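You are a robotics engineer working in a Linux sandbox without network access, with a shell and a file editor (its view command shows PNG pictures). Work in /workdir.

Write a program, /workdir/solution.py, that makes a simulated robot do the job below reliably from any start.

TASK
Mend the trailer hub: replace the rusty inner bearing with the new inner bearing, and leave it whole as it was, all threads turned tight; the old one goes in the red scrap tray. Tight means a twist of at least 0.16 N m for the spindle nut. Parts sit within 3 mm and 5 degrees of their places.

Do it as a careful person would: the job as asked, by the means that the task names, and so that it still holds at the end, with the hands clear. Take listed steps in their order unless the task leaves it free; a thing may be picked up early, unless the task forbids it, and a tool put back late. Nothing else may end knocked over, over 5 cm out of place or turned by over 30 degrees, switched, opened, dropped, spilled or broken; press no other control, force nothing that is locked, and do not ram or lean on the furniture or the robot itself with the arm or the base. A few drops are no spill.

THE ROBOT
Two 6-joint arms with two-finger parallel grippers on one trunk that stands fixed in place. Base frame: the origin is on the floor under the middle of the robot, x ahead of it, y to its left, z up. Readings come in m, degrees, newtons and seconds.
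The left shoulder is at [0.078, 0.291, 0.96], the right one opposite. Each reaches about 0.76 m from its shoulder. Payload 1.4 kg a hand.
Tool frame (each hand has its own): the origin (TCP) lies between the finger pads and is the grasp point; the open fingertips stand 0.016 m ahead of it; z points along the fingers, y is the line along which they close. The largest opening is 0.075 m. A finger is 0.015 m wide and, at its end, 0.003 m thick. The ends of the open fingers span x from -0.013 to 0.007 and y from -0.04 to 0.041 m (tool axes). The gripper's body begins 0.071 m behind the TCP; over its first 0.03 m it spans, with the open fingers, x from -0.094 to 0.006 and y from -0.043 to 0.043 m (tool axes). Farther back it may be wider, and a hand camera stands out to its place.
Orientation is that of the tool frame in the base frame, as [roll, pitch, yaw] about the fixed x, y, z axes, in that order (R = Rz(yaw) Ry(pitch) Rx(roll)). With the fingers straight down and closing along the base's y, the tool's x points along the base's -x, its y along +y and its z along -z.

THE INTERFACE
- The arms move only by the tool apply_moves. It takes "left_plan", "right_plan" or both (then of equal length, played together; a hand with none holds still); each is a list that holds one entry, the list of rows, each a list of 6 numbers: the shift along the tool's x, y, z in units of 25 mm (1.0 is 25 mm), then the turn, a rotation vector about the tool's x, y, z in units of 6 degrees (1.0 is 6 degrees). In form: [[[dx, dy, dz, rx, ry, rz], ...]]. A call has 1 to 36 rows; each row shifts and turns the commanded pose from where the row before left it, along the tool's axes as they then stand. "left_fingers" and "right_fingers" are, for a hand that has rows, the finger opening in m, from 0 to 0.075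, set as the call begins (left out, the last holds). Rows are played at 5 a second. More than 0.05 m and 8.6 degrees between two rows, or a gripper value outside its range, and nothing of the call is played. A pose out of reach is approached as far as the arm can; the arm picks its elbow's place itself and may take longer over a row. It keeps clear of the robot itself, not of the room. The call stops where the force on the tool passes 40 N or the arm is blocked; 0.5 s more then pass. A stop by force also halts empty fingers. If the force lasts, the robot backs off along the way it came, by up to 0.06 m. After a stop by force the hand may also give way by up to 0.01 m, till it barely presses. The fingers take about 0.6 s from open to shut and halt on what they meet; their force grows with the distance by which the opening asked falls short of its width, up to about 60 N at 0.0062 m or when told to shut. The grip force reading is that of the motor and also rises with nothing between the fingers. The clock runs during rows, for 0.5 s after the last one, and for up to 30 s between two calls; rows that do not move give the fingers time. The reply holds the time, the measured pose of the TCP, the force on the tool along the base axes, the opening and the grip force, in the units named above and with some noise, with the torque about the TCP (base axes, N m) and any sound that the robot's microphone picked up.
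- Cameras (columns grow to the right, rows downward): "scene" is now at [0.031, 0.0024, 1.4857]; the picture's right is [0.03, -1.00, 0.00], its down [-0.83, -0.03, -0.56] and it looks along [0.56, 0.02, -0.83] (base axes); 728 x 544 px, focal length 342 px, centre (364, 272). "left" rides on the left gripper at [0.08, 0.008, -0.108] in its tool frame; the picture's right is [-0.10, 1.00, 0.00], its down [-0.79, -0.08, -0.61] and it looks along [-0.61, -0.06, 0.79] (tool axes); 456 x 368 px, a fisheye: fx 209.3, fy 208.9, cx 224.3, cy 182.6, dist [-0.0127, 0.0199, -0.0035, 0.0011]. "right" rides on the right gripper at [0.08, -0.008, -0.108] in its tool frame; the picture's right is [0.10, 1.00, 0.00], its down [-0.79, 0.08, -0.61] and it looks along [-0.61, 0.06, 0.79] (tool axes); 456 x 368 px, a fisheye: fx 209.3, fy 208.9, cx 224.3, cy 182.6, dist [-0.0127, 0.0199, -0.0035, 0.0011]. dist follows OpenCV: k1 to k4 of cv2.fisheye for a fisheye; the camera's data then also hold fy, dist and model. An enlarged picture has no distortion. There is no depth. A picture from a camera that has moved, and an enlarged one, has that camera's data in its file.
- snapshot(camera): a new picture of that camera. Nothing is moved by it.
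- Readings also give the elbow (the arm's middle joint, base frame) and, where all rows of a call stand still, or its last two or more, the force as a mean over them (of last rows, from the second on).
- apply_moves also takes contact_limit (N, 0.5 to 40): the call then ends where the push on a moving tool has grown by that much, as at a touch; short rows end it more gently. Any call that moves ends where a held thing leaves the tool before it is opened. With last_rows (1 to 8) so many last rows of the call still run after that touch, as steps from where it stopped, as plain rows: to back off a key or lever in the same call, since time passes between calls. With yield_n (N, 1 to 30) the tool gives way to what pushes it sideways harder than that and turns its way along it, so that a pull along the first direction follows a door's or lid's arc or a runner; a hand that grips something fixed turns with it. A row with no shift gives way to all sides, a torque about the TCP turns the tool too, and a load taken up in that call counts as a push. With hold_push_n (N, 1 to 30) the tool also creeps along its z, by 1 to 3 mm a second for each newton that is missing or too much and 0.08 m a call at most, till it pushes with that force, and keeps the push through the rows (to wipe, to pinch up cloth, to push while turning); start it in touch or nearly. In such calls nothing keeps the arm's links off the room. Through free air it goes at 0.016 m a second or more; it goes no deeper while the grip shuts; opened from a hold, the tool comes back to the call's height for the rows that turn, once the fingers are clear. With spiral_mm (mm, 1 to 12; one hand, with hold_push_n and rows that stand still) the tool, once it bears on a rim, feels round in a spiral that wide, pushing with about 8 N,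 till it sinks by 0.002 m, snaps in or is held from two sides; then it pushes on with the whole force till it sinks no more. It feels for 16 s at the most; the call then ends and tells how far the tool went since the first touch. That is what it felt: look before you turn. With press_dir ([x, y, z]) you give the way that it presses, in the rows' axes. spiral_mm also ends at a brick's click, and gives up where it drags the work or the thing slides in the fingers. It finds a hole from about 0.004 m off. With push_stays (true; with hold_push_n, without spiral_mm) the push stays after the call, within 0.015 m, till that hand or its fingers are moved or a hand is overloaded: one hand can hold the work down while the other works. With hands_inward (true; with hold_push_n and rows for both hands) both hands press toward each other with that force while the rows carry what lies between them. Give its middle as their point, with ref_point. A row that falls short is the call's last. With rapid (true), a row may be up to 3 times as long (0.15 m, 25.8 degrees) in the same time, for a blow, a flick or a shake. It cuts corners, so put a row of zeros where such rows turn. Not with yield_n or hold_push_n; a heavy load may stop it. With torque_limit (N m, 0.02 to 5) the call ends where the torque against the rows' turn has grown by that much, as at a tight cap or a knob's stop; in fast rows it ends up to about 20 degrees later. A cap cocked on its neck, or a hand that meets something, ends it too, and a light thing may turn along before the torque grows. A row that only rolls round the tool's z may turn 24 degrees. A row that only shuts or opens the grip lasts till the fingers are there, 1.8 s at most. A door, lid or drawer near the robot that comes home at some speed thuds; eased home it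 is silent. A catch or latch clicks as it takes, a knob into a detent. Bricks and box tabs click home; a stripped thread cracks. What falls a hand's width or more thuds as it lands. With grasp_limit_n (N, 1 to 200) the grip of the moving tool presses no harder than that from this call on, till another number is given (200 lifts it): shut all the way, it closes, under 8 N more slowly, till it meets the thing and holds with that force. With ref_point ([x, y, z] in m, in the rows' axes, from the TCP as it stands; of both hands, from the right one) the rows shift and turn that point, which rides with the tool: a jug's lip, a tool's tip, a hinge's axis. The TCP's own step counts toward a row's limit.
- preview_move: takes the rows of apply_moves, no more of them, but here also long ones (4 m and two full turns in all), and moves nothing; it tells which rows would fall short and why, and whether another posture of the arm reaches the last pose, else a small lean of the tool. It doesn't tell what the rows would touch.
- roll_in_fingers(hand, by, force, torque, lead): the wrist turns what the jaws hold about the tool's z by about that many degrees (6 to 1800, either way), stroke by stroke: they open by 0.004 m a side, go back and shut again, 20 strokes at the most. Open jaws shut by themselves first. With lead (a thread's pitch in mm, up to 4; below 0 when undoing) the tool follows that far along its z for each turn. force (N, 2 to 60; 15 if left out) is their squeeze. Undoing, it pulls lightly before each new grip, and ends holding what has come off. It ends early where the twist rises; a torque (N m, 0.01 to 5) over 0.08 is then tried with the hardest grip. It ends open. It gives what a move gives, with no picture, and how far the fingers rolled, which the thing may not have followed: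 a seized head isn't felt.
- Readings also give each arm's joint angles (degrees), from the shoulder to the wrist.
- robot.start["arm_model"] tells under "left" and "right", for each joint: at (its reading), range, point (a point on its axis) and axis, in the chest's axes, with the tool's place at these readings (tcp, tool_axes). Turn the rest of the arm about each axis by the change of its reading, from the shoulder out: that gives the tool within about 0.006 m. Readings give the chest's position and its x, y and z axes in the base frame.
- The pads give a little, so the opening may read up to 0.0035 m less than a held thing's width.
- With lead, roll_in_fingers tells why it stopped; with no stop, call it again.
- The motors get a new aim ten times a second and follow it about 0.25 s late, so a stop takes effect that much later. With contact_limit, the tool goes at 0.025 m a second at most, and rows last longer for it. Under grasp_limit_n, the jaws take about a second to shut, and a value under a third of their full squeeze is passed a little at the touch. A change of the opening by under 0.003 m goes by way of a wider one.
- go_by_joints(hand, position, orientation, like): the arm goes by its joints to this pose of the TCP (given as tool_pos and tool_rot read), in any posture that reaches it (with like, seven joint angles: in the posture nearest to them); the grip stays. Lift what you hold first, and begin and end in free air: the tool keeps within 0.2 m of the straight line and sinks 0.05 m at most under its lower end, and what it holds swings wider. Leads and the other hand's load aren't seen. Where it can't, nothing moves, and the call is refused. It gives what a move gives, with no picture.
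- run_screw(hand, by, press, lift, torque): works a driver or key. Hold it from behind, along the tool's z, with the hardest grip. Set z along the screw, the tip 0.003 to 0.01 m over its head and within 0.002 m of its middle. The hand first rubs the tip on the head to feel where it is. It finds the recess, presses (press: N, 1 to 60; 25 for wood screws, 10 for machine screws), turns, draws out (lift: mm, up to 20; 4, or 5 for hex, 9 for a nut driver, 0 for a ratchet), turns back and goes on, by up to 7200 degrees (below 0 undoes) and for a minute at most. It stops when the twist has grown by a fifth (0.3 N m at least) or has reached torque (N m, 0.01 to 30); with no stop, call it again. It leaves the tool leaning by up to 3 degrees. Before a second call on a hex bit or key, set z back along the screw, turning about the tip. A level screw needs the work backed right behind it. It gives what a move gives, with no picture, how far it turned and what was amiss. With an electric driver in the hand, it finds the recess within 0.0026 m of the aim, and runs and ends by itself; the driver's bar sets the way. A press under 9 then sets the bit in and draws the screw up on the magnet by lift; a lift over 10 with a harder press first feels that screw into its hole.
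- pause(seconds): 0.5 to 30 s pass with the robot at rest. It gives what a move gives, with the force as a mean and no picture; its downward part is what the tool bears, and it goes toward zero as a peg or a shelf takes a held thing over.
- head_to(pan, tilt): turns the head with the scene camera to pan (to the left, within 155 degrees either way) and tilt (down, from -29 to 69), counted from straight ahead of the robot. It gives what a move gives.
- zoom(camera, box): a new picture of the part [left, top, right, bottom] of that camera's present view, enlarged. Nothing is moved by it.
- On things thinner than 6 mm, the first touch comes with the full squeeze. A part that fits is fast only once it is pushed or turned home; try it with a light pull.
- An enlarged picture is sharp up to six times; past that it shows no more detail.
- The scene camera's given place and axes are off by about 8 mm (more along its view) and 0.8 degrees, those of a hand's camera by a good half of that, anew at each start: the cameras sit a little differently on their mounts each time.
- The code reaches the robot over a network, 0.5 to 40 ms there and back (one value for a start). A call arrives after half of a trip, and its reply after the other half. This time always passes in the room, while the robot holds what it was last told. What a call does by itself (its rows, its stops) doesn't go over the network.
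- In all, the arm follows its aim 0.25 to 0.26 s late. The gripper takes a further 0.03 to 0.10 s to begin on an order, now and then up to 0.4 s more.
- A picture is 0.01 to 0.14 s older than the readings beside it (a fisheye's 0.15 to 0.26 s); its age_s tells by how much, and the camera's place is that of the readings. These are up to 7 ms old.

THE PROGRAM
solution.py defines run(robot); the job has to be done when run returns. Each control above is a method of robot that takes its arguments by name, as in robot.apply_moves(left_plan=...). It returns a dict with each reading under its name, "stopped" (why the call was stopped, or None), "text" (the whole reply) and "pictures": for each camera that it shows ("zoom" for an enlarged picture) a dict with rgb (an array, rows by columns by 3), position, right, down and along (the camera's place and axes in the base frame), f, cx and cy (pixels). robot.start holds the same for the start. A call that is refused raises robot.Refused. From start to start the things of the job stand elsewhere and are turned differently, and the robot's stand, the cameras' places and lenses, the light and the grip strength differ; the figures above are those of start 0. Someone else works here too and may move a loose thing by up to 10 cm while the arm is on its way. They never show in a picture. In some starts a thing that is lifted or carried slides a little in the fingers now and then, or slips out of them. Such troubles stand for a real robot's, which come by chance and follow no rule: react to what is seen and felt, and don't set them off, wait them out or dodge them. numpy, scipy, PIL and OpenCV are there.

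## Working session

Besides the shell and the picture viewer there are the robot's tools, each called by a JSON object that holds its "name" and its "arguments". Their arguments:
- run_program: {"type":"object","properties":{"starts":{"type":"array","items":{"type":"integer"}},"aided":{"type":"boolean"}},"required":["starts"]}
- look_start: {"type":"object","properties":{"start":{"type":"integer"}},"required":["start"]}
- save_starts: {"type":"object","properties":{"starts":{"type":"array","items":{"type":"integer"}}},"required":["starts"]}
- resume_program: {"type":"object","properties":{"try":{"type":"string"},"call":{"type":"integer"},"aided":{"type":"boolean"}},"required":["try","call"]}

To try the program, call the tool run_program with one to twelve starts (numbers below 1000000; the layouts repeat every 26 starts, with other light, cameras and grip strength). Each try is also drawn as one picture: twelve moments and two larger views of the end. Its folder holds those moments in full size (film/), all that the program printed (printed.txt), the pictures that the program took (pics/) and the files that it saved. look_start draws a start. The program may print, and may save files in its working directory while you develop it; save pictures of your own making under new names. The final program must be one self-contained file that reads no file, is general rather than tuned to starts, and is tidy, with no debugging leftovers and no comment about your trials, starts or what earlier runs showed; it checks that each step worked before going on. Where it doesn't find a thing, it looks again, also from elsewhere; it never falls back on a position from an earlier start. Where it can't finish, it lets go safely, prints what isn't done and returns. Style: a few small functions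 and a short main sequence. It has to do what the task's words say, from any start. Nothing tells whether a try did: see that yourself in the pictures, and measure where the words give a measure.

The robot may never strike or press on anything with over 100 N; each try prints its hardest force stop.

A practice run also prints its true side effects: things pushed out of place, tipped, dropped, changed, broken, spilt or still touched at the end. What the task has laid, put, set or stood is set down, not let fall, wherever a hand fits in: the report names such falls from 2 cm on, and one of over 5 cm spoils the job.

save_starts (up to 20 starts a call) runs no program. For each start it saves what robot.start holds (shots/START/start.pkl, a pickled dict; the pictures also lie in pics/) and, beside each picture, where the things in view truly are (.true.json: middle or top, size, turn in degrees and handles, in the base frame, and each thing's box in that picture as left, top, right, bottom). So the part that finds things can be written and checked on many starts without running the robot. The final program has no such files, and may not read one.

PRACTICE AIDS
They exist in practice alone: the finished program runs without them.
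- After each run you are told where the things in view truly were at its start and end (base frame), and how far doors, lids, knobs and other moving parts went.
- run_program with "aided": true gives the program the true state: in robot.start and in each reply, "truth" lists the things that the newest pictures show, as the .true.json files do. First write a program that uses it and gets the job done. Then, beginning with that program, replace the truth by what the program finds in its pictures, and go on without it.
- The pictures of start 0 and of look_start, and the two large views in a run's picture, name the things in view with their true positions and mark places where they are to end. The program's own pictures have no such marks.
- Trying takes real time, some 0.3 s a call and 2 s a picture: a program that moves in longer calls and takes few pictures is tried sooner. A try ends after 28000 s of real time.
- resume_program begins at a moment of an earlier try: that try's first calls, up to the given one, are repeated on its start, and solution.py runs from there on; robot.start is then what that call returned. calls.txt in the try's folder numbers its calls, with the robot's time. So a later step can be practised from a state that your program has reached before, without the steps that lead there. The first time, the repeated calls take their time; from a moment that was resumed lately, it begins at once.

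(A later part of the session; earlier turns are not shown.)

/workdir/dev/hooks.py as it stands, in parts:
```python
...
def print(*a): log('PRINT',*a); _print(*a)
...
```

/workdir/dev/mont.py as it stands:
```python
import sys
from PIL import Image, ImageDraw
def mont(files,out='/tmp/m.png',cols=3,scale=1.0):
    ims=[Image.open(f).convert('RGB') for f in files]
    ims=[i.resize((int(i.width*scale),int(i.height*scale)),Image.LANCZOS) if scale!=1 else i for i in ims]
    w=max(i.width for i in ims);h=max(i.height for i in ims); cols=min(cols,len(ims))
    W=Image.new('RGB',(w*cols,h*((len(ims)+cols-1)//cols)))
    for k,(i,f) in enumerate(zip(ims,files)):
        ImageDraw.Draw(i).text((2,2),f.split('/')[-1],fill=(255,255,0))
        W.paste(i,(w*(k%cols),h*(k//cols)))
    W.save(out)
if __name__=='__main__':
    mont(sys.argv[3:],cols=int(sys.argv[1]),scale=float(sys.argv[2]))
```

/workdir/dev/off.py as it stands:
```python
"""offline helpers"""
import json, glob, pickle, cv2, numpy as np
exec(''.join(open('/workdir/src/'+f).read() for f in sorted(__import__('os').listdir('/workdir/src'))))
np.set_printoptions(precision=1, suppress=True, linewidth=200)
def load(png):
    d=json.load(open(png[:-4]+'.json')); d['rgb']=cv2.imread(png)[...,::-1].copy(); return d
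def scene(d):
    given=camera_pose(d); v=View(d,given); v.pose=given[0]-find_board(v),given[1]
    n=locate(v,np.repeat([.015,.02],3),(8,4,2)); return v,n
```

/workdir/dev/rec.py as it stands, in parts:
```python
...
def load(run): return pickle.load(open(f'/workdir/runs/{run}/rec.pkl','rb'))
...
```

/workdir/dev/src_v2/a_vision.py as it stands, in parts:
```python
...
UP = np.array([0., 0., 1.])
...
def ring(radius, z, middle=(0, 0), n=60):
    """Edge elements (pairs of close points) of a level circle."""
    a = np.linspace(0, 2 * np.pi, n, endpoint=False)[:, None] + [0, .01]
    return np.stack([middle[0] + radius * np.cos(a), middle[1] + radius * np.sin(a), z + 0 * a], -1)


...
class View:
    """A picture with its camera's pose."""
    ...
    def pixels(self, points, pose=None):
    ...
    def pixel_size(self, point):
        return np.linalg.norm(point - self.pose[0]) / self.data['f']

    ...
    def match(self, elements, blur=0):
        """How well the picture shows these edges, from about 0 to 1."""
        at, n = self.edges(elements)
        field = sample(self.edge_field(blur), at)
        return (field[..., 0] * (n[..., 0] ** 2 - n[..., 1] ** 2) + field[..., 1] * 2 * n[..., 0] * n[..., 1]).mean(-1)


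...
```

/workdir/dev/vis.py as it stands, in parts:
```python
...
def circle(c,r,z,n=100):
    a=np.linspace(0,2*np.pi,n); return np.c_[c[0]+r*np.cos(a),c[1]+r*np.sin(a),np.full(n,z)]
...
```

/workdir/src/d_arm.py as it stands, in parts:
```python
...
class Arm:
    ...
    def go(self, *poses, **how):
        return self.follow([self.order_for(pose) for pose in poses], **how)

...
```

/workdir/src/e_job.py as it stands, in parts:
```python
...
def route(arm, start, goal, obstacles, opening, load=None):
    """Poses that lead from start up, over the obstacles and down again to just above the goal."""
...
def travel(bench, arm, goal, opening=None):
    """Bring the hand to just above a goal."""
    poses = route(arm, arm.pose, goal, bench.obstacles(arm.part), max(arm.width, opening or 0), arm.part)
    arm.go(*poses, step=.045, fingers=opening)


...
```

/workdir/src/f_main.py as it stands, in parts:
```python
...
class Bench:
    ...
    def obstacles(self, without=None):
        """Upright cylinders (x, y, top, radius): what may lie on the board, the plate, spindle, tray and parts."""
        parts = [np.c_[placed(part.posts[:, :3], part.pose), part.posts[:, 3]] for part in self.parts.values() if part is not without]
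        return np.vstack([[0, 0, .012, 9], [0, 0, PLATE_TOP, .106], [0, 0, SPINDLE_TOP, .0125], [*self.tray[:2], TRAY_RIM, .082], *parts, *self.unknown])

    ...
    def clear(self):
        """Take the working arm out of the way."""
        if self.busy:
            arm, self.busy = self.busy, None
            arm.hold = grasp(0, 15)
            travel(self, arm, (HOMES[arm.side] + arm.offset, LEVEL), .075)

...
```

```bash
cd /workdir; cat src/a_vision.py src/b_locate.py; cat dev/hooks.py; cat dev/mk.sh dev/ev.sh dev/brief.sh; cat /tmp/exp_tail.py; ls runs 2>/dev/null | tail -5; ls
```

```text
"""Replace the inner bearing of the trailer hub.

Places are in the job frame: its origin is on the spindle's axis at the top of the board, its axes
run along the board's edges (x away from the robot, y to the left, z up). A pose is (position, rotation).
"""
import cv2
import numpy as np
from scipy.spatial.transform import Rotation

UP = np.array([0., 0., 1.])
LEVEL = np.eye(3)


# ---------------------------------------------------------------- geometry

def vec(*values):
    return np.array(values, float)


def rot(turn):
    return Rotation.from_rotvec(turn).as_matrix()


def rotvec(R):
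    return Rotation.from_matrix(R).as_rotvec()


def about_z(degrees):
    return rot(UP * np.radians(degrees))


def heading(direction):
    return np.degrees(np.arctan2(direction[1], direction[0]))


def angle(a, b):
    return np.degrees(np.arccos(np.clip(a @ b / np.linalg.norm(a) / np.linalg.norm(b), -1, 1)))


def wrap(degrees, period):
    return (degrees + period / 2) % period - period / 2


def compose(a, b):
    return a[0] + a[1] @ b[0], a[1] @ b[1]


def inverse(pose):
    return -pose[0] @ pose[1], pose[1].T


def nudged(pose, change):
    return pose[0] + change[:3], rot(change[3:]) @ pose[1]


def grid(*axes):
    return np.stack(np.meshgrid(*axes, indexing='ij'), -1).reshape(-1, len(axes))


def span(reach, step):
    n = int(np.ceil(reach / step))
    return step * np.arange(-n, n + 1)


def ring(radius, z, middle=(0, 0), n=60):
    """Edge elements (pairs of close points) of a level circle."""
    a = np.linspace(0, 2 * np.pi, n, endpoint=False)[:, None] + [0, .01]
    return np.stack([middle[0] + radius * np.cos(a), middle[1] + radius * np.sin(a), z + 0 * a], -1)


def line(a, b, n):
    """Edge elements of a straight edge."""
    t = (np.arange(n)[:, None] + [.5, .51]) / n
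    return a + t[..., None] * (b - a)


# ---------------------------------------------------------------- pictures

class View:
    """A picture with its camera's pose."""

    def __init__(self, data, pose):
        self.data, self.pose, self.fields = data, pose, {}
        logs = np.log(data['rgb'].astype(np.float32) + 6)
        self.colour = np.dstack([logs[..., 0] - logs[..., 1], logs[..., 2] - logs[..., 1], logs[..., 1]])

    def pixels(self, points, pose=None):
        position, axes = pose or self.pose
        x, y, z = np.moveaxis((points - position) @ axes, -1, 0)
        d = self.data
        if d.get('model') == 'fisheye':
            r = np.maximum(np.hypot(x, y), 1e-9)
            a = np.arctan2(r, z)
            scale = a * np.polyval([*d['dist'][::-1], 1], a * a) / r
        else:
            scale = 1 / np.maximum(z, 1e-3)
        return np.stack([d['cx'] + d['f'] * scale * x, d['cy'] + d.get('fy', d['f']) * scale * y], -1)

    def rays(self, pixels):
        """Lines of sight through pixels of an undistorted picture."""
        flat = (pixels - vec(self.data['cx'], self.data['cy'])) / self.data['f']
        return np.c_[flat, np.ones(len(flat))] @ self.pose[1].T

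    def on_level(self, pixels, z):
        rays = self.rays(pixels)
        return self.pose[0] + rays * (z - self.pose[0][2]) / rays[:, 2:]

    def pixel_size(self, point):
        return np.linalg.norm(point - self.pose[0]) / self.data['f']

    def edges(self, elements):
        """Pixel and unit normal of each edge element."""
        ends = self.pixels(elements)
        along = ends[..., 1, :] - ends[..., 0, :]
        along /= np.linalg.norm(along, axis=-1, keepdims=True) + 1e-12
        return ends[..., 0, :], along[..., ::-1] * [1, -1]

    def contrast(self):
        return cv2.GaussianBlur(self.colour, (0, 0), 1.1) * np.float32([1.5, 1.5, 1])

    def edge_field(self, blur):
        """Direction of the picture's edges as doubled-angle vectors, nearly unit long on any clear edge."""
        if not self.fields:
            gx, gy = (cv2.Sobel(self.contrast(), -1, *order) / 8 for order in ((1, 0), (0, 1)))
            xx, yy, xy = (gx * gx).sum(2), (gy * gy).sum(2), (gx * gy).sum(2)
            self.fields[0] = np.dstack([xx - yy, 2 * xy]) / (xx + yy + .025 ** 2)[..., None]
        if blur not in self.fields:
            self.fields[blur] = cv2.GaussianBlur(self.fields[0], (0, 0), blur)
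        return self.fields[blur]

    def match(self, elements, blur=0):
        """How well the picture shows these edges, from about 0 to 1."""
        at, n = self.edges(elements)
        field = sample(self.edge_field(blur), at)
        return (field[..., 0] * (n[..., 0] ** 2 - n[..., 1] ** 2) + field[..., 1] * 2 * n[..., 0] * n[..., 1]).mean(-1)


def sample(image, pixels):
    flat = (pixels.reshape(-1, 1, 2) - .5).astype(np.float32)
    parts = [cv2.remap(image, flat[i:i + 30000], None, cv2.INTER_LINEAR) for i in range(0, len(flat), 30000)]
    return np.concatenate(parts).reshape(pixels.shape[:-1] + image.shape[2:])


def peak_offsets(strength, rank, offsets):
    """Per row, the offset at which rank is greatest, refined on the top of strength."""
    rows, best = np.arange(len(rank)), np.clip(rank.argmax(1), 1, len(offsets) - 2)
    a, b, c = (strength[rows, best + k] for k in (-1, 0, 1))
    return offsets[best] + (offsets[1] - offsets[0]) * np.clip((a - c) / np.minimum(2 * (a - 2 * b + c), -1e-9), -1, 1)


def adjust(misses, change, spread, reach):
    """The small change that makes misses(change), in pixels, least; outliers fade and spread is the prior."""
    for i in range(6):
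        miss = misses(change)
        slope = np.array([(misses(change + 1e-5 * e) - miss) / 1e-5 for e in np.eye(len(change))])
        weight = 1 / (1 + (miss / max(.4, reach / 3 / (1 + i))) ** 2)
        change = change - np.linalg.solve((slope * weight) @ slope.T + np.diag(1 / spread ** 2),
                                          (slope * weight) @ miss + change / spread ** 2)
    return change


def fit(view, elements, pose, spread, reaches=(4, 2)):
    """Refine the pose of a thing with these edges."""
    change = np.zeros(6)
    for reach in reaches:
        at, n = view.edges(placed(elements, nudged(pose, change)))
        offsets = span(reach + 1, .5)
        across = sample(view.contrast(), at[:, None] + offsets[:, None] * n[:, None])
        strength = np.linalg.norm(across[:, 2:] - across[:, :-2], axis=2)
        tops = np.pad((strength[:, 1:-1] >= strength[:, 2:]) & (strength[:, 1:-1] > strength[:, :-2]), [(0, 0), (1, 1)])
        rank = tops * (strength > .012) * np.sqrt(strength) / (1 + (offsets[1:-1] / reach) ** 2)
        found = (at + peak_offsets(strength, rank, offsets[1:-1])[:, None] * n)[rank.max(1) > 0]
        points, n = elements[rank.max(1) > 0, 0], n[rank.max(1) > 0]
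        change = adjust(lambda c: ((view.pixels(placed(points, nudged(pose, c))) - found) * n).sum(1),
                        change, spread, reach)
    return nudged(pose, change)


def placed(points, pose):
    return pose[0] + points @ pose[1].T


# ---------------------------------------------------------------- where the camera is

WOOD, BLUE, GREEN, WHITE, RED = range(5)
PLATE_HALF, PLATE_TOP = .075, .0145
BOARD_MIDDLE, BOARD_HALF, TABLE = vec(-.035, 0), vec(.165, .4), -.009
BENCH_HEIGHT, TRAY_FLOOR, TRAY_RIM = .75, .004, .025
# Middle, half sizes, foot, top, fillet, colour inside and outside, spacing of the probes.
LANDMARKS = [(vec(0, 0), vec(PLATE_HALF, PLATE_HALF), 0, PLATE_TOP, .0022, BLUE, WOOD, .003),
             (vec(-.0643, 0), vec(.0069, .0352), PLATE_TOP, PLATE_TOP, 0, WHITE, BLUE, .002),
             (BOARD_MIDDLE, BOARD_HALF, TABLE, 0, .0015, WOOD, GREEN, .008)]


def colour_classes(view):
    """Masks of the job's colours, judged against the wood so that light and colour cast drop out."""
    colour = cv2.GaussianBlur(view.colour, (0, 0), .6)
    red, blue, light = np.moveaxis(colour, -1, 0)
    woody = (red > .02) & (red < .4) & (blue < -.2) & (light > 4.1)
    red, blue, light = np.moveaxis(colour - (np.median(colour[woody], 0) if woody.any() else 0), -1, 0)
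    return np.dstack([(abs(red) < .13) & (abs(blue) < .2) & (light > -1),
                      (red < -.35) & (blue > .65),
                      (red < -.28) & (blue < .5) & (light > -1.4),
                      (red > -.3) & (red < 0) & (blue > .15) & (light > -.2),
                      (red > .55) & (blue > -.1)]).astype(np.float32)


def outline(middle, half, foot, top, fillet, step, eye):
    """Edge elements round a rounded slab as seen from eye, and which of them lie on its foot."""
    elements, low = [], []
    for turn in (0, 90, 180, 270):
        out, along = about_z(turn)[:, 0], about_z(turn)[:, 1]
        reach, length = half @ abs(out[:2]), half @ abs(along[:2]) - fillet - step / 2
        centre = vec(*middle, 0) + out * (reach - fillet)
        facing = (eye - centre) @ out > fillet and foot < top
        centre[2] = foot + fillet if facing else top - fillet
        bulge = np.cross(along, centre - eye)
        centre += fillet * bulge / np.linalg.norm(bulge) * np.sign(bulge @ out)
        elements.append(line(centre - along * length, centre + along * length, int(2 * length / step)))
        low += [facing] * len(elements[-1])
    return np.vstack(elements), np.array(low)


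def landmark_points(view, classes, reach):
    """Points of the landmarks' outlines, with the pixels at which the picture shows them and their normals."""
    image = cv2.GaussianBlur(view.data['rgb'].astype(np.float32), (0, 0), .6)
    offsets, found = span(reach + 4, .5), []
    k = np.arange(8, len(offsets) - 8)
    for *slab, inner, outer, step in LANDMARKS:
        elements, low = outline(*slab, step, view.pose[0])
        at, n = view.edges(elements)
        n = -n
        probes = at[:, None] + offsets[:, None] * n[:, None]
        inside, outside, across = sample(classes[..., inner], probes), sample(classes[..., outer], probes), sample(image, probes)
        step_colour = across[:, k + 4] - across[:, k - 4]
        strength = ((across[:, k + 1] - across[:, k - 1]) * step_colour).sum(2) / (np.linalg.norm(step_colour, axis=2) + 1e-6)
        rank = strength * (sum(inside[:, k - j] for j in range(3, 8)) > 3) * (sum(outside[:, k + j] for j in range(3, 8)) > 3)
        sight = elements[:, 0] - view.pose[0]
        good = (rank.max(1) > 4) & (sight @ view.pose[1][:, 2] > .2 * np.linalg.norm(sight, axis=1))
        trust = np.where(low & (inner == BLUE), .2, 1)[:, None]
        pixels = at + peak_offsets(strength, rank, offsets[k])[:, None] * n
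        found.append((elements[good, 0], pixels[good], (n * trust)[good]))
    return found


def locate(view, spread, reaches):
    """Correct the view's pose by the outlines of board, blue plate and label; returns how many points fit."""
    classes, guess, change = colour_classes(view), view.pose, np.zeros(6)
    for reach in reaches:
        points, pixels, normals = (np.vstack(column) for column in zip(*landmark_points(view, classes, reach)))

        def misses(c):
            return ((view.pixels(points, nudged(guess, c)) - pixels) * normals).sum(1)

        change = adjust(misses, change, spread, reach)
        view.pose = nudged(guess, change)
    return (abs(misses(change)) < .7).sum()


def from_above(view, xs, ys, z):
    """The picture's colour classes laid out on a level grid."""
    return sample(colour_classes(view), view.pixels(grid(xs, ys, [z]))).reshape(len(xs), len(ys), -1)


def find_board(view):
    """Where the job frame's origin roughly is, in the frame that the view's pose is given in."""
    step = .005
    xs, ys = np.arange(.05, 1, step), np.arange(-.7, .9, step)
    spots = grid(span(.24, step), span(.44, step)).reshape(len(span(.24, step)), -1, 2)
    board = (abs(spots - BOARD_MIDDLE) < BOARD_HALF).all(2)
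    plate = (abs(spots) < PLATE_HALF).all(2)
    pattern = np.dstack([1. * board - plate - ~board, 4. * plate, 1. * ~board - board]).astype(np.float32)
    score = cv2.matchTemplate(from_above(view, xs, ys, BENCH_HEIGHT)[..., :3].copy(), pattern, cv2.TM_CCORR)
    i, j = np.unravel_index(score.argmax(), score.shape)
    return vec(xs[i + len(spots) // 2], ys[j + spots.shape[1] // 2], BENCH_HEIGHT)


def find_tray(view):
    """The middle of the scrap tray, or None unless about all of it shows."""
    step = .002
    xs, ys = np.arange(-.32, .25, step), np.arange(-.55, .5, step)
    red = (from_above(view, xs, ys, TRAY_RIM / 2)[..., RED] > .5).astype(np.uint8)
    contours = cv2.findContours(cv2.morphologyEx(red, cv2.MORPH_CLOSE, np.ones((3, 3))), cv2.RETR_EXTERNAL, cv2.CHAIN_APPROX_NONE)[0]
    if not contours:
        return None
    (j, i), size, _ = cv2.minAreaRect(max(contours, key=cv2.contourArea))
    if min(size) * step < .09 or max(size) * step < .12:
        return None
    return vec(xs[0] + i * step, ys[0] + j * step, TRAY_FLOOR)


# ======================= dev hooks
import pickle, time as _time
np.set_printoptions(precision=1, suppress=True, linewidth=220)
_LOG=open('log.txt','a'); REC=[]; DEV=dict(t=0,truth={},c=None,n=0)
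_print=print
import re as _re
def log(*a): _print(f"{DEV['t']:6.1f}",_re.sub(r'\[ +','[',_re.sub(r' +',' ',' '.join(map(str,a)))),file=_LOG,flush=True)
TRUE={'dust cap':('tall dust cap',.026),'nut lock':('red nut lock',.006),'spindle nut':('spindle nut',.0065),'outer bearing and washer':('gold thrust washer',.002),
      'washer':('gold thrust washer',.002),'outer bearing':('small outer bearing',.0095),
      'hub':('four stud aluminum hub',.020),'rusty bearing':('rusty inner bearing',.009),'new bearing':('new inner bearing',.009)}
class Spy:
    def __init__(s,robot): s._r=robot; s.start=robot.start; s.Refused=robot.Refused; s._see(robot.start)
    def _see(s,r):
        DEV['t']=r.get('t',DEV['t'])
        for t in r.get('truth') or []:
            DEV['truth'][t['name']]=t
            if t['name']=='spindle stand': DEV['c']=vec(*t['centre'][:2],.749)
    def __getattr__(s,k):
        f=getattr(s._r,k)
        def g(**kw):
            r=f(**kw); DEV['n']+=1; s._see(r)
            if r.get('heard'): log('   HEARD',r['heard'])
            if r.get('stopped'): log('   STOP',r['stopped'][:60])
            odd={q:v for q,v in r.items() if q not in s.start and q not in('heard','truth') and 'joints allow' not in q and 'mean f' not in q and 'stopped in row' not in q}
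            if odd and k=='apply_moves': log('   ODD',k,str(odd)[:300])
            if k=='preview_move' : DEV['prev']=DEV.get('prev',0)+1
            return r
        return g
def truep(name):
    n,dz=TRUE.get(name,(None,0)); t=DEV['truth'].get(n)
    return None if t is None or DEV['c'] is None else (vec(*t['centre'])-DEV['c']+UP*dz,t['yaw'],t['tilt'])
def ps(pose): return f"{pose[0]*1000} y{heading(pose[1][:,0]):.0f} t{pose[1][:2,2]*57.3}"
_play=Arm.play
def play(s,rows,fingers=None,**kw):
    try: return _play(s,rows,fingers,**kw)
    finally:
        r=s.reply; h=s.side
        log(f"#{DEV['n']} {h[0]} {len(rows)}r",ps(s.pose),'lag',(s.read[0]-s.command[0])*1000,'F',vec(*r[h+'_wrist_force']),'Tz',r[h+'_wrist_torque'][2],'w',s.width,r[h+'_grasp_force'],kw or '')
Arm.play=play
_look=Arm.look
def look(s,*a,**k):
    p0=s.tool; ok=_look(s,*a,**k); p1=s.tool
    DEV['look']=f"look {'' if ok else 'FAILED'} {(p1[0]-p0[0])*1000} {np.degrees(rotvec(p1[1]@p0[1].T))}"
    if not ok or k: log('     ',DEV['look'])
    return ok
Arm.look=look
_seek=seek
def seek(view,part,pose,*a,**k):
    t0=_time.time(); out=_seek(view,part,pose,*a,**k); t=truep(part.name)
    if not DEV.get('quiet') or out[1]>.4: log('      see',part.name[:5],'%.2f'%out[1],ps(out[0]),'' if t is None else f"| err {(out[0][0]-t[0])*1000} y{t[1]:.0f} t{t[2]}",'|',DEV.pop('look',''))
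    if len(REC)<500: REC.append(dict(n=DEV['n'],data=view.data,cam=view.pose,part=part.name,guess=pose,args=a,kw=k,out=out,true=t))
    return out
def save(): pickle.dump(REC,open('rec.pkl','wb'))
def state(name,*things): pickle.dump(things,open(name+'.pkl','wb'))

_choose=choose_grasp
def choose_grasp(bench,arm,part,goal):
    DEV['prev']=0; out=_choose(bench,arm,part,goal)
    log('=== CARRY',part.name,ps(part.pose),'->',out and ps(out),'lean %.0f'%angle(arm.hold[1][:,2],-UP),'previews',DEV['prev'],'call',DEV['n'])
    state('state_%04d'%DEV['n'],{k:p.pose for k,p in bench.parts.items()},bench.tray,{k:(a.eye,a.offset,a.skew) for k,a in bench.arms.items()})
    return out
def print(*a): log('PRINT',*a); _print(*a)
_feel=feel
def feel(arm):
    h=arm.hold; ok=_feel(arm); d=(arm.hold[0]-h[0])*1000; a=np.degrees(rotvec(arm.hold[1]@h[1].T))
    if not ok or abs(d).max()>2.5 or abs(a).max()>3: log('NOTE feel',ok,arm.part.name,d,a,'w',arm.width)
    return ok
_find=Bench.find
def find(s,part):
    DEV['quiet']=1
    try: _find(s,part)
    finally:
        DEV['quiet']=0; t=truep(part.name)
        log('NOTE find',part.name,ps(part.pose),'true',t and (t[0]*1000,t[1],t[2]))
Bench.find=find
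_swing=Wrench.swing
def swing(s,*a,**k):
    out=_swing(s,*a,**k)
    return out
Wrench.swing=swing
_run=run
def run(robot):
    try: _run(Spy(robot))
    finally: save()
#!/bin/bash
# dev build (with hooks); "dev/mk.sh final" builds the real program
cd /workdir
if [ "$1" = final ]; then cat src/*.py > solution.py; else cat src/*.py dev/hooks.py $1 > solution.py; fi
python3 -m py_compile solution.py && python3 -m pyflakes solution.py 2>/dev/null | grep -v "redefinition\|imported but" ; wc -l solution.py
#!/bin/bash
# only the unusual events of runs with this prefix
for r in /workdir/runs/$1*; do echo "-- $(basename $r) $(tail -1 $r/log.txt | cut -c1-6)s snaps $(grep -c 'HEARD snap' $r/log.txt)"; grep -E "PRINT|HEARD|ODD|FAILED|STOP|NOTE" $r/log.txt | grep -vE "HEARD (pop|snap)$|torque grew|^ +[0-9]\.[0-9] NOTE find" | sed 's/t\[[^]]*\]//g;s/array//' | cut -c1-${2:-130} | head -${3:-14}; done
#!/bin/bash
# events of a run
grep -E "CARRY|PRINT|HEARD|ODD|FAILED|STOP.*(left the|passed|blocked|torque)|NOTE" runs/$1/log.txt | sed "s/t\[[^]]*\]//g; s/ previews.*call/ #/" | cut -c1-${2:-130}

def mend(bench):
    parts = bench.parts
    bench.begin()
    for name in list(PARKING)[:5]:
        if name == 'nut':
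            unscrew(bench, parts[name])
        bring(bench, parts[name], lambda: bench.free_spot(parts[name], PARKING[name]))
    for name in ('outer','washer'):
        bring(bench, parts[name], lambda: UP * parts[name].seat)
    bench.clear()
028_start59
028_start61
028_start63
029_start54
029_start63
__pycache__
dev
pics
runs
shots
solution.py
src
start0
```

```bash
cd /workdir; python3 - <<'E'
p='src/e_job.py'; s=open(p).read()
s=s.replace('''    """Bring the hand to just above a goal."""
    poses = route(arm, arm.pose, goal, bench.obstacles(arm.part), max(arm.width, opening or 0), arm.part)
    arm.go(*poses, step=.045, fingers=opening)
''','''    """Bring the hand to just above a goal; the fingers take a new opening once they have risen clear."""
    poses = route(arm, arm.pose, goal, bench.obstacles(arm.part), max(arm.width, opening or 0), arm.part)
    if opening:
        arm.go(poses.pop(0), rest=0)
    arm.go(*poses, step=.045, fingers=opening)
''')
open(p,'w').write(s)
E
dev/mk.sh
```

```text
1129 solution.py
```

{"name": "run_program", "arguments": {"starts": [54,63], "aided": true}}

```text
start 54: the program ran to its end; ended at 271 s after 265 calls; force stops 0; side effects: none; picture: runs/030_start54/film.png
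truly, at the start (base frame, m): new inner bearing middle [0.512, -0.042, 0.758], turned -12.0 degrees; four stud aluminum hub middle [0.44, 0.115, 0.805], turned -90.0 degrees; tall dust cap middle [0.44, 0.115, 0.843], turned -90.0 degrees; scrap top [0.335, -0.175, 0.753], turned -90.0 degrees; red scrap tray middle [0.335, -0.175, 0.761], turned -90.0 degrees; hub job board middle [0.405, 0.115, 0.748], turned -90.0 degrees; spindle stand middle [0.44, 0.115, 0.805], turned -90.0 degrees
truly, at the end (base frame, m): new inner bearing middle [0.512, -0.042, 0.758], turned -12.0 degrees; four stud aluminum hub middle [0.439, 0.116, 0.805], turned -90.0 degrees; small outer bearing middle [0.44, 0.115, 0.825], turned -91.0 degrees; gold thrust washer middle [0.308, 0.145, 0.751], turned -98.0 degrees; spindle nut middle [0.313, 0.3, 0.755], turned 0.0 degrees; red nut lock middle [0.309, 0.373, 0.755], turned -45.0 degrees; tall dust cap middle [0.408, 0.394, 0.776], turned -48.0 degrees; scrap top [0.335, -0.175, 0.753], turned -90.0 degrees; red scrap tray middle [0.335, -0.175, 0.761], turned -90.0 degrees
the outer bearing is not where it was
Not finished: the outer bearing is not to be found

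start 63: the program ran to its end; ended at 34 s after 54 calls; force stops 0; side effects: hb cap on the floor; picture: runs/030_start63/film.png
truly, at the start (base frame, m): new inner bearing middle [0.579, -0.043, 0.758], turned -5.0 degrees; four stud aluminum hub middle [0.54, 0.165, 0.805], turned -90.0 degrees; tall dust cap middle [0.54, 0.165, 0.843], turned -90.0 degrees; scrap top [0.435, -0.125, 0.753], turned -90.0 degrees; red scrap tray middle [0.435, -0.125, 0.761], turned -90.0 degrees; hub job board middle [0.505, 0.165, 0.748], turned -90.0 degrees; spindle stand middle [0.54, 0.165, 0.805], turned -90.0 degrees
truly, at the end (base frame, m): new inner bearing middle [0.579, -0.043, 0.758], turned -5.0 degrees; four stud aluminum hub middle [0.539, 0.165, 0.805], turned -90.0 degrees; small outer bearing middle [0.54, 0.165, 0.825], turned -89.0 degrees; gold thrust washer middle [0.54, 0.165, 0.837], turned -89.0 degrees; spindle nut middle [0.54, 0.165, 0.846], turned -90.0 degrees; red nut lock middle [0.54, 0.165, 0.859], turned -90.0 degrees; tall dust cap middle [-0.157, 0.233, 0.027], turned -56.0 degrees; scrap top [0.435, -0.125, 0.753], turned -90.0 degrees; red scrap tray middle [0.435, -0.125, 0.761], turned -90.0 degrees
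the dust cap slipped from the fingers
Not finished: the dust cap is not to be found
```

```bash
cd /workdir; grep -n "" runs/030_start63/log.txt | sed -n '8,70p' | cut -c1-190; echo; grep -A12 "CARRY outer" runs/030_start54/log.txt | head -30 | cut -c1-190
```

```text
8:  10.6 #12 l 4r [-58.4 239.1 100.4] y0 t[-0. -0.1] lag [0.4 0.2 0.4] F [-1.5 -0.3 0.1] Tz -0.01 w 0.0751 0.1 
9:  10.6  look [8.8 1.5 0.4] [0.1 -0.1 -0.1]
10:  10.6 === CARRY dust cap [0. 0. 120.] y-16 t[0. 0.] -> [-35. 275. 53.] y19 t[0. 0.] lean 20 previews 4 call 20
11:  11.6 #21 l 1r [-46.4 241.5 120. ] y1 t[9.9 -0.1] lag [0.4 0.2 0.4] F [-1.1 0.7 0.8] Tz 0.04 w 0.0751 0.1 
12:  14.3 #22 l 11r [-2.1 0.5 151.3] y-16 t[0.2 -0.2] lag [-1.7 0.7 0.4] F [0.1 -0.8 1. ] Tz -0.02 w 0.0751 0.0 
13:  14.3  see dust 0.78 [-0.9 0. 119.5] y-16 t[-0.5 0. ] | err [-0.9 0. -0.5] y-90 t0 | look [-2.7 -7.4 1.6] [-1.7 1.8 -0.8]
14:  15.3 #25 l 2r [0. -0.5 131. ] y-16 t[0.3 0. ] lag [-0.9 0.2 -0. ] F [5.1 -2. 0.4] Tz -0.03 w 0.0751 0.0 
15:  15.3  see dust 0.70 [-0.3 -0.2 120. ] y-16 t[-0.1 0. ] | err [-0.3 -0.2 0. ] y-90 t0 | look [1.4 -0.5 1. ] [-0.2 0. -0.2]
16:  16.5 #28 l 3r [0.6 -0.6 120.1] y-16 t[0. 0.3] lag [0. -0.2 0. ] F [0.2 0.1 0.2] Tz -0.01 w 0.0751 0.1 
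17:  16.5  see dust 0.70 [-0. -0. 119.9] y-16 t[0. 0.] | err [-0. -0. -0.1] y-90 t0 | look [-0. 0.6 -0.2] [0. 0.1 0.2]
18:  18.0 #31 l 1r [0.9 -0. 119.8] y-16 t[-0.1 0.1] lag [0.3 -0.2 -0.1] F [1.9 -1.5 1.5] Tz 0.02 w 0.054 52.2 {'grasp_limit_n': 55}
19:  19.6  HEARD pop
20:  19.6 #32 l 5r [0. 0.7 129.2] y-16 t[0.1 0. ] lag [0.3 0.5 -2.7] F [0. -0.4 -1.1] Tz 0.0 w 0.054 52.2 
21:  20.9 #33 l 4r [-1.3 -0.7 176.7] y-15 t[0.1 -0.1] lag [-1. -0.3 -1. ] F [-1.5 1.5 -1.3] Tz -0.03 w 0.054 52.0 
22:  20.9  see dust 0.79 [-2.2 1.5 176.2] y-15 t[0.1 0.1] | err [-0.2 0.5 -0.8] y-90 t0 | look [-0.3 2. -0.6] [0. 0. 0.2]
23:  23.1  STOP stopped in row 8 (left hand): the held thing left the tool; 
24:  23.1 #36 l 13r [-18.4 147. 85.5] y3 t[-0.1 -0.4] lag [0. 0. 0.] F [2.7 -0.1 -0.6] Tz -0.02 w 0.047 0.1 
25:  23.1 PRINT the dust cap slipped from the fingers
26:  24.0 #37 l 1r [-18.4 146.6 85.6] y3 t[-0.1 -0.1] lag [0. -0.4 0.1] F [0.6 -0.4 -0.6] Tz -0.01 w 0.0729 0.1 
27:  24.8 #38 l 1r [-17.2 147. 80.7] y3 t[-5.2 -0.6] lag [0.5 -0.2 -0.5] F [-1.2 -0.9 -1.8] Tz 0.03 w 0.0729 0.0 
28:  27.9  HEARD thud, thud
29:  27.9 #39 l 13r [-282.4 305.8 254.2] y0 t[0. -0.1] lag [1.1 1. -1.5] F [0.2 -0.4 -0.1] Tz 0.01 w 0.0729 0.0 
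30:  33.2 NOTE find dust cap [0. 0. 120.] y0 t[0. 0.] true (array([-697., 68., -696.]), -56.0, 180)
31:  33.2 PRINT Not finished: the dust cap is not to be found

 255.3 === CARRY outer bearing [0. 0. 86.] y-25 t[0. 0.] -> [-130. 105. 19.] y-16 t[0. 0.] lean 17 previews 2 call 243
 256.4 #244 l 1r [-135.8 29.3 29.8] y-33 t[0.3 1.2] lag [-3.2 1.2 0.1] F [-0.1 0.6 -3. ] Tz -0.01 w 0.0556 0.1 
 258.5 #245 l 8r [3.2 1.3 107.8] y-25 t[-0.1 0. ] lag [-0. 2.5 2. ] F [0.7 -0.9 -0.1] Tz -0.01 w 0.0586 0.0 
 258.5  see outer 0.23 [3.7 -1.7 82.2] y-25 t[-0.6 0.3] | err [3.7 -1.7 -3.3] y-91 t0 | look [-0.9 -1.8 -0.2] [0.5 -0.2 0.2]
 258.5 PRINT the outer bearing is not where it was
 259.5 #248 l 1r [2.3 -0.3 107.6] y-25 t[-0.3 -0.5] lag [-0.1 2.6 2. ] F [0.2 -0.1 0.1] Tz 0.03 w 0.0586 0.1 
 260.3 #249 l 1r [1.9 -1.2 120. ] y-25 t[-2.1 0.4] lag [-0.5 1.6 0.1] F [0.6 0.1 -1.6] Tz -0.02 w 0.0586 0.0 
 264.1 #250 l 16r [-185.3 350.1 254.6] y0 t[-0.2 -0.2] lag [-2.2 4.3 -0. ] F [-1.6 -1.3 -2.5] Tz -0.05 w 0.0745 0.0 
 270.3 NOTE find outer bearing [0. 0. 86.] y0 t[0. 0.] true (array([0. , 0. , 85.5]), -91.0, 0)
 270.3 PRINT Not finished: the outer bearing is not to be found
```

View /workdir/runs/030_start63/film.png

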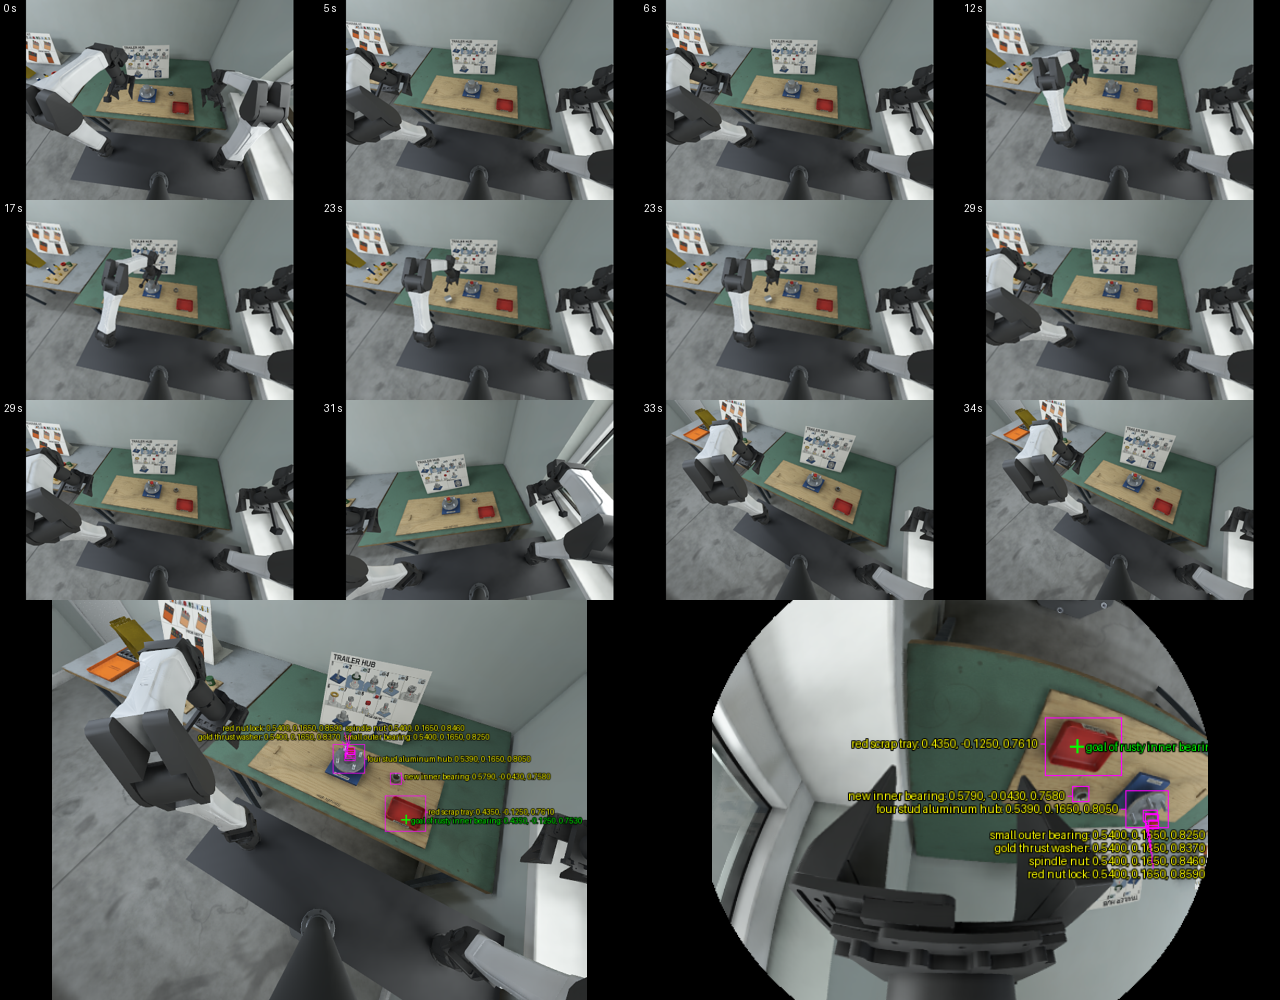

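```bash
cd /workdir; for f in runs/02[0-9]*/log.txt runs/030*/log.txt; do awk -v f=$f '/=== CARRY/{c=$4" "$5} /grasp_limit_n/{g=$1} /left the tool/{t=$1; getline; print f, c, "after", t-g, "s:", $4,$5,$6,$7,$8}' $f; done; ls runs | wc -l; grep -c "" runs/030_start63/calls.txt; sed -n '30,40p' runs/030_start63/calls.txt | cut -c1-250; ls runs/030_start63/film
```

```text
runs/021_start6/log.txt spindle nut after 5 s: {"left joints allow a turn
runs/021_start6/log.txt rusty bearing after 3.4 s: {"left joints allow a turn
runs/025_start3/log.txt nut lock after 10.5 s: 2r [21.8 -4.3 113.4] y-1
runs/025_start3/log.txt nut lock after 10.5 s: finished: stopped in row 1
runs/030_start63/log.txt dust cap after 5.1 s: 13r [-18.4 147. 85.5] y3
44
54
30 16.6 s zoom
31 18.0 s apply_moves
32 19.6 s apply_moves
33 20.9 s apply_moves
34 20.9 s snapshot
35 20.9 s zoom
36 23.1 s apply_moves
37 24.0 s apply_moves
38 24.8 s apply_moves
39 27.9 s apply_moves
40 28.9 s head_to
00_0s.png
01_5s.png
02_6s.png
03_12s.png
04_17s.png
05_23s.png
06_23s.png
07_29s.png
08_29s.png
09_31s.png
10_33s.png
11_34s.png
```

```bash
cd /workdir; grep -l "slipped\|left the tool" runs/*/log.txt runs/*/printed.txt 2>/dev/null | tr '\n' ' '; echo; for f in runs/02[6-9]*/log.txt; do grep -B2 "PRINT.*slipped" $f | cut -c1-150 | sed "s|^|$(basename $(dirname $f)) |"; done; for r in runs/*; do echo -n "$(basename $r):$(tail -1 $r/calls.txt | cut -d' ' -f2) "; done; python3 dev/mont.py 3 1.0 runs/030_start63/film/05_23s.png runs/030_start63/film/06_23s.png >/dev/null
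```

```text
runs/014_start6/log.txt runs/017_start6/log.txt runs/021_start6/log.txt runs/025_start3/log.txt runs/026_start31/log.txt runs/030_start63/log.txt runs/013_start0/printed.txt runs/021_start6/printed.txt runs/025_start3/printed.txt runs/026_start31/printed.txt runs/030_start63/printed.txt 
026_start31  254.0 #264 l 5r [-0. 0.3 62.1] y-15 t[0.1 -0. ] lag [-0.2 0.1 0.1] F [0.4 -0.7 -1.8] Tz -0.01 w 0.044 52.3 
026_start31  255.6 #265 l 5r [-17.9 5.3 120.5] y-15 t[5. -1.4] lag [0. 0. 0.] F [0.2 -0.7 -13.9] Tz -0.02 w 0.0181 52.1 
026_start31  255.6 PRINT the rusty bearing slipped from the fingers
001_start0:0.3 004_start0:25.3 005_start0:65.3 005_start1:63.7 005_start5:66.6 006_start0:23.9 007_start1:35.3 008_start1:32.9 009_start1:131.2 010_start0:205.9 011_start0:443.0 012_start0:23.5 013_start0:24.3 014_start6:288.2 015_start6:331.8 016_start6:358.5 017_start6:372.1 018_start6:406.2 019_start6:395.1 020_start16:1.4 020_start6:2.4 021_start6:321.6 022_start16:365.8 022_start3:356.9 023_start3:584.4 024_start3:5.4 025_start3:76.8 026_start27:580.3 026_start31:261.1 026_start34:9.6 026_start45:512.2 027_start3:3.3 028_start31:508.5 028_start34:572.5 028_start52:518.3 028_start54:596.4 028_start56:505.9 028_start59:589.7 028_start61:561.2 028_start63:58.7 029_start54:148.9 029_start63:40.2 030_start54:271.2 030_start63:33.9 
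```

```bash
cd /workdir; cat dev/rec.py dev/tune.py; python3 dev/rec.py 030_start54 247; grep "see washe" runs/030_start54/log.txt | cut -c1-120
```

```text
# python3 dev/rec.py RUN call1 call2 ...  -> /tmp/m.png : seek records with the fitted edges
import sys,pickle,glob,numpy as np,cv2
src=''.join(open(f).read() for f in sorted(glob.glob('/workdir/src/*.py'))); exec(src)
def load(run): return pickle.load(open(f'/workdir/runs/{run}/rec.pkl','rb'))
PARTS={p.name:p for p in make_parts().values()}
def draw(r,pose=None,scale=1.4,plain=False):
    v=View(r['data'],r['cam']); im=cv2.resize(r['data']['rgb'][...,::-1].copy(),None,fx=scale,fy=scale,interpolation=cv2.INTER_CUBIC)
    if not plain:
        for p in v.pixels(placed(PARTS[r['part']].edges[:,0],pose or r['out'][0])): cv2.circle(im,(int(p[0]*scale*4),int(p[1]*scale*4)),3,(0,255,255),-1,cv2.LINE_AA,2)
    cv2.putText(im,f"{r['n']} {r['out'][1]:.2f}",(4,14),0,.5,(0,255,0)); return im
def sheet(ims,cols=3,size=(420,420)):
    ims=[cv2.resize(i,size) for i in ims]; ims+=[ims[0]*0]*(-len(ims)%cols)
    cv2.imwrite('/tmp/m.png',np.vstack([np.hstack(ims[i:i+cols]) for i in range(0,len(ims),cols)]))
if __name__=='__main__':
    R=load(sys.argv[1]); ims=[]
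    for n in sys.argv[2:]:
        r=min(R,key=lambda r:abs(r['n']-int(n))); ims.append(draw(r))
    sheet(ims)
exec(open('/workdir/dev/off.py').read())
import collections,os
def records(name,prefixes=('026','028')):
    f=f'/tmp/recs_{name[:4]}.pkl'
    if not os.path.exists(f):
        out=[]
        for p in prefixes:
            for g in sorted(glob.glob(f'runs/{p}*/rec.pkl')):
                rs=[r for r in pickle.load(open(g,'rb')) if r['part'].replace('rusty','new').startswith(name) and r['true'] is not None and r['data']['rgb'].shape[0]==r['data']['rgb'].shape[1] and r['true'][2]<=4]
                for r in rs: r['run']=g.split('/')[1]
                out+=rs[::2] if name!='spin' else rs[::2]+rs[-1:]
        pickle.dump(out,open(f,'wb'))
    return pickle.load(open(f,'rb'))
def kind(r,part):
    p=r['true'][0]; held='lean' in r['kw']; on=np.linalg.norm(p[:2])<.008
    return 'tight' if on and part.symmetry==60 and p[2]<.105 else ('held' if held and p[2]>part.seat+.006 else 'seat') if on else 'board'
def trial(tag,part,R):
    S=collections.defaultdict(list)
    for r in R:
        v=View(r['data'],r['cam']); pose=r['out'][0]
        if np.linalg.norm(pose[0]-r['true'][0])>.005: continue
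        pose=fit(v,part.edges,pose,vec(.005,.005,.003,.03,.03,.05 if part.symmetry else 1e-4))
        S[kind(r,part)].append([*(pose[0]-r['true'][0])*1000,angle(pose[1][:,2],UP)-r['true'][2],10*v.match(placed(part.edges,pose))])
    for k in sorted(S):
        v=np.array(S[k]); print(f'{tag:14}{k:6}{len(v):3}',v.mean(0),'sd',v.std(0),'min score %.2f'%(v[:,4].min()/10))
def arc(radius,z,n=60,half=55): 
    e=ring(radius,z,n=n); return e[e[:,0,0]<-radius*np.cos(np.radians(half))]
 235.0  see washe 0.61 [-0.6 0.3 90.7] y-26 t[0. -0.] | err [-0.6 0.3 0.7] y-89 t0 | look [-4. -4.9 -1.7] [-1.3 0.6 0. ]
 236.2  see washe 0.63 [-0.4 0.2 90.3] y-26 t[-0. 0.1] | err [-0.4 0.2 0.3] y-89 t0 | look [-0.1 -1. -0.5] [-0. -0. -0.2
 237.3  see washe 0.65 [-0.5 0.3 90.5] y-26 t[-0.2 0.2] | err [-0.5 0.3 0.5] y-89 t0 | look [-0.1 0.5 0.2] [-0. -0.1 0. 
 240.4  see washe 0.62 [-0.2 0.3 90.2] y-26 t[-0.2 0.1] | err [-0.2 -0.7 0.2] y-90 t0 | look [0.3 -0.1 -0.7] [0.1 0.1 0.
 241.5  see washe 0.65 [-0.3 0.3 90.5] y-26 t[-0.1 0.1] | err [-0.3 -0.7 0.5] y-90 t0 | look [-0.3 -0.3 0.8] [-0. -0. -0
 242.4  see washe 0.65 [-0.2 0.3 90.7] y-26 t[-0.3 0.2] | err [-0.2 -0.7 0.7] y-90 t0 | look [0.5 -0.3 -0.1] [0.3 -0. -0
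 246.6  see washe 0.87 [-2.3 0.7 125.7] y-26 t[-0. -0.1] | err [-1.3 0.7 0.7] y-91 t0 | look [-1.1 0.7 -0.6] [-0.2 0.1 0
 249.2  see washe 0.90 [-133.6 31.5 28.3] y-33 t[-0.5 0.9] | err [-0.6 0.5 0.3] y-98 t1 | look [1.2 1.2 0.8] [-0.4 0.1 0
 253.3  see washe 0.90 [-131.5 31. 3.9] y-33 t[-0.4 0.6] | err [0.5 1. -0.1] y-98 t0 | look [1.4 0.7 0.3] [-0.1 -0.1 -0.
 255.3  see washe 0.92 [-131.8 31.9 4.2] y-33 t[-0.1 0.2] | err [0.2 1.9 0.2] y-98 t0 | look [-1.4 -1. -0.3] [-0.1 0.1 -
```

View /tmp/m.png

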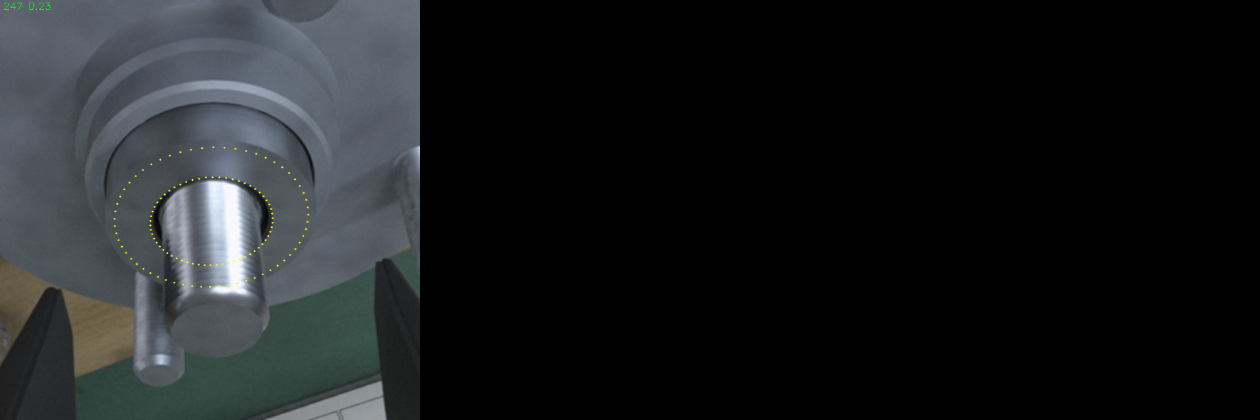

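```bash
cd /workdir; cat > /tmp/a.py <<'E'
import sys; sys.argv=['x']
exec(open('/workdir/dev/rec.py').read().split("if __name__")[0])
R=load('030_start54'); r=[r for r in R if r['part']=='outer bearing'][0]
v=View(r['data'],r['cam']); print(r['data']['rgb'].shape, v.pixel_size(UP*.086), r['cam'][0])
best=[]
for z in (.086,.0855,.085,.076):
  out=[]
  for rad in np.arange(.009,.026,.0003):
    sc=max((v.match(ring(rad,z,(dx,dy))[(ring(rad,z)[:,0,0]<.3*rad)]),dx,dy) for dx in np.arange(-.0012,.0013,.0004) for dy in np.arange(-.0012,.0013,.0004))
    out.append((round(float(sc[0]),2),round(rad*1000,1),round(sc[1]*1000,1),round(sc[2]*1000,1)))
  print(z,[o for i,o in enumerate(out[1:-1],1) if o[0]>=out[i-1][0] and o[0]>out[i+1][0] and o[0]>.2])
im=cv2.resize(r['data']['rgb'][...,::-1].copy(),None,fx=2,fy=2,interpolation=cv2.INTER_CUBIC); im=np.clip((im.astype(float)-40)*2.2,0,255).astype(np.uint8)
im2=im.copy()
for e in (ring(.0205,.0855),ring(.0115,.086),ring(.0205,.076)):
  for p in v.pixels(e[:,0]): cv2.circle(im2,(int(p[0]*8),int(p[1]*8)),3,(0,255,255),-1,cv2.LINE_AA,2)
cv2.imwrite('/tmp/m.png',cv2.resize(np.hstack([im,im2]),(1200,600)))
E
python3 /tmp/a.py
```

```text
(456, 456, 3) 0.000184021078728674 [-0.0995219  0.0523156  0.1956674]
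0.086 [(0.88, np.float64(9.9), np.float64(-1.2), np.float64(0.8)), (0.81, np.float64(10.8), np.float64(0.0), np.float64(1.2)), (0.81, np.float64(11.4), np.float64(0.0), np.float64(-0.4)), (0.83, np.float64(12.0), np.float64(0.0), np.float64(0.0)), (0.41, np.float64(20.7), np.float64(0.0), np.float64(0.0))]
0.0855 [(0.88, np.float64(9.9), np.float64(-0.8), np.float64(0.4)), (0.84, np.float64(10.8), np.float64(0.4), np.float64(1.2)), (0.82, np.float64(11.4), np.float64(0.4), np.float64(-0.8)), (0.86, np.float64(12.0), np.float64(0.4), np.float64(0.0)), (0.41, np.float64(21.0), np.float64(0.8), np.float64(0.0))]
0.085 [(0.87, np.float64(9.9), np.float64(-0.4), np.float64(0.4)), (0.85, np.float64(12.0), np.float64(0.8), np.float64(-0.4)), (0.46, np.float64(21.0), np.float64(1.2), np.float64(-0.4)), (0.21, np.float64(21.9), np.float64(1.2), np.float64(-1.2)), (0.21, np.float64(22.8), np.float64(-0.8), np.float64(1.2)), (0.21, np.float64(23.7), np.float64(-1.2), np.float64(1.2)), (0.31, np.float64(25.2), np.float64(-1.2), np.float64(1.2))]
0.076 [(0.75, np.float64(21.0), np.float64(0.0), np.float64(0.4)), (0.77, np.float64(21.6), np.float64(0.8), np.float64(0.0)), (0.71, np.float64(25.2), np.float64(-0.4), np.float64(0.4))]
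```

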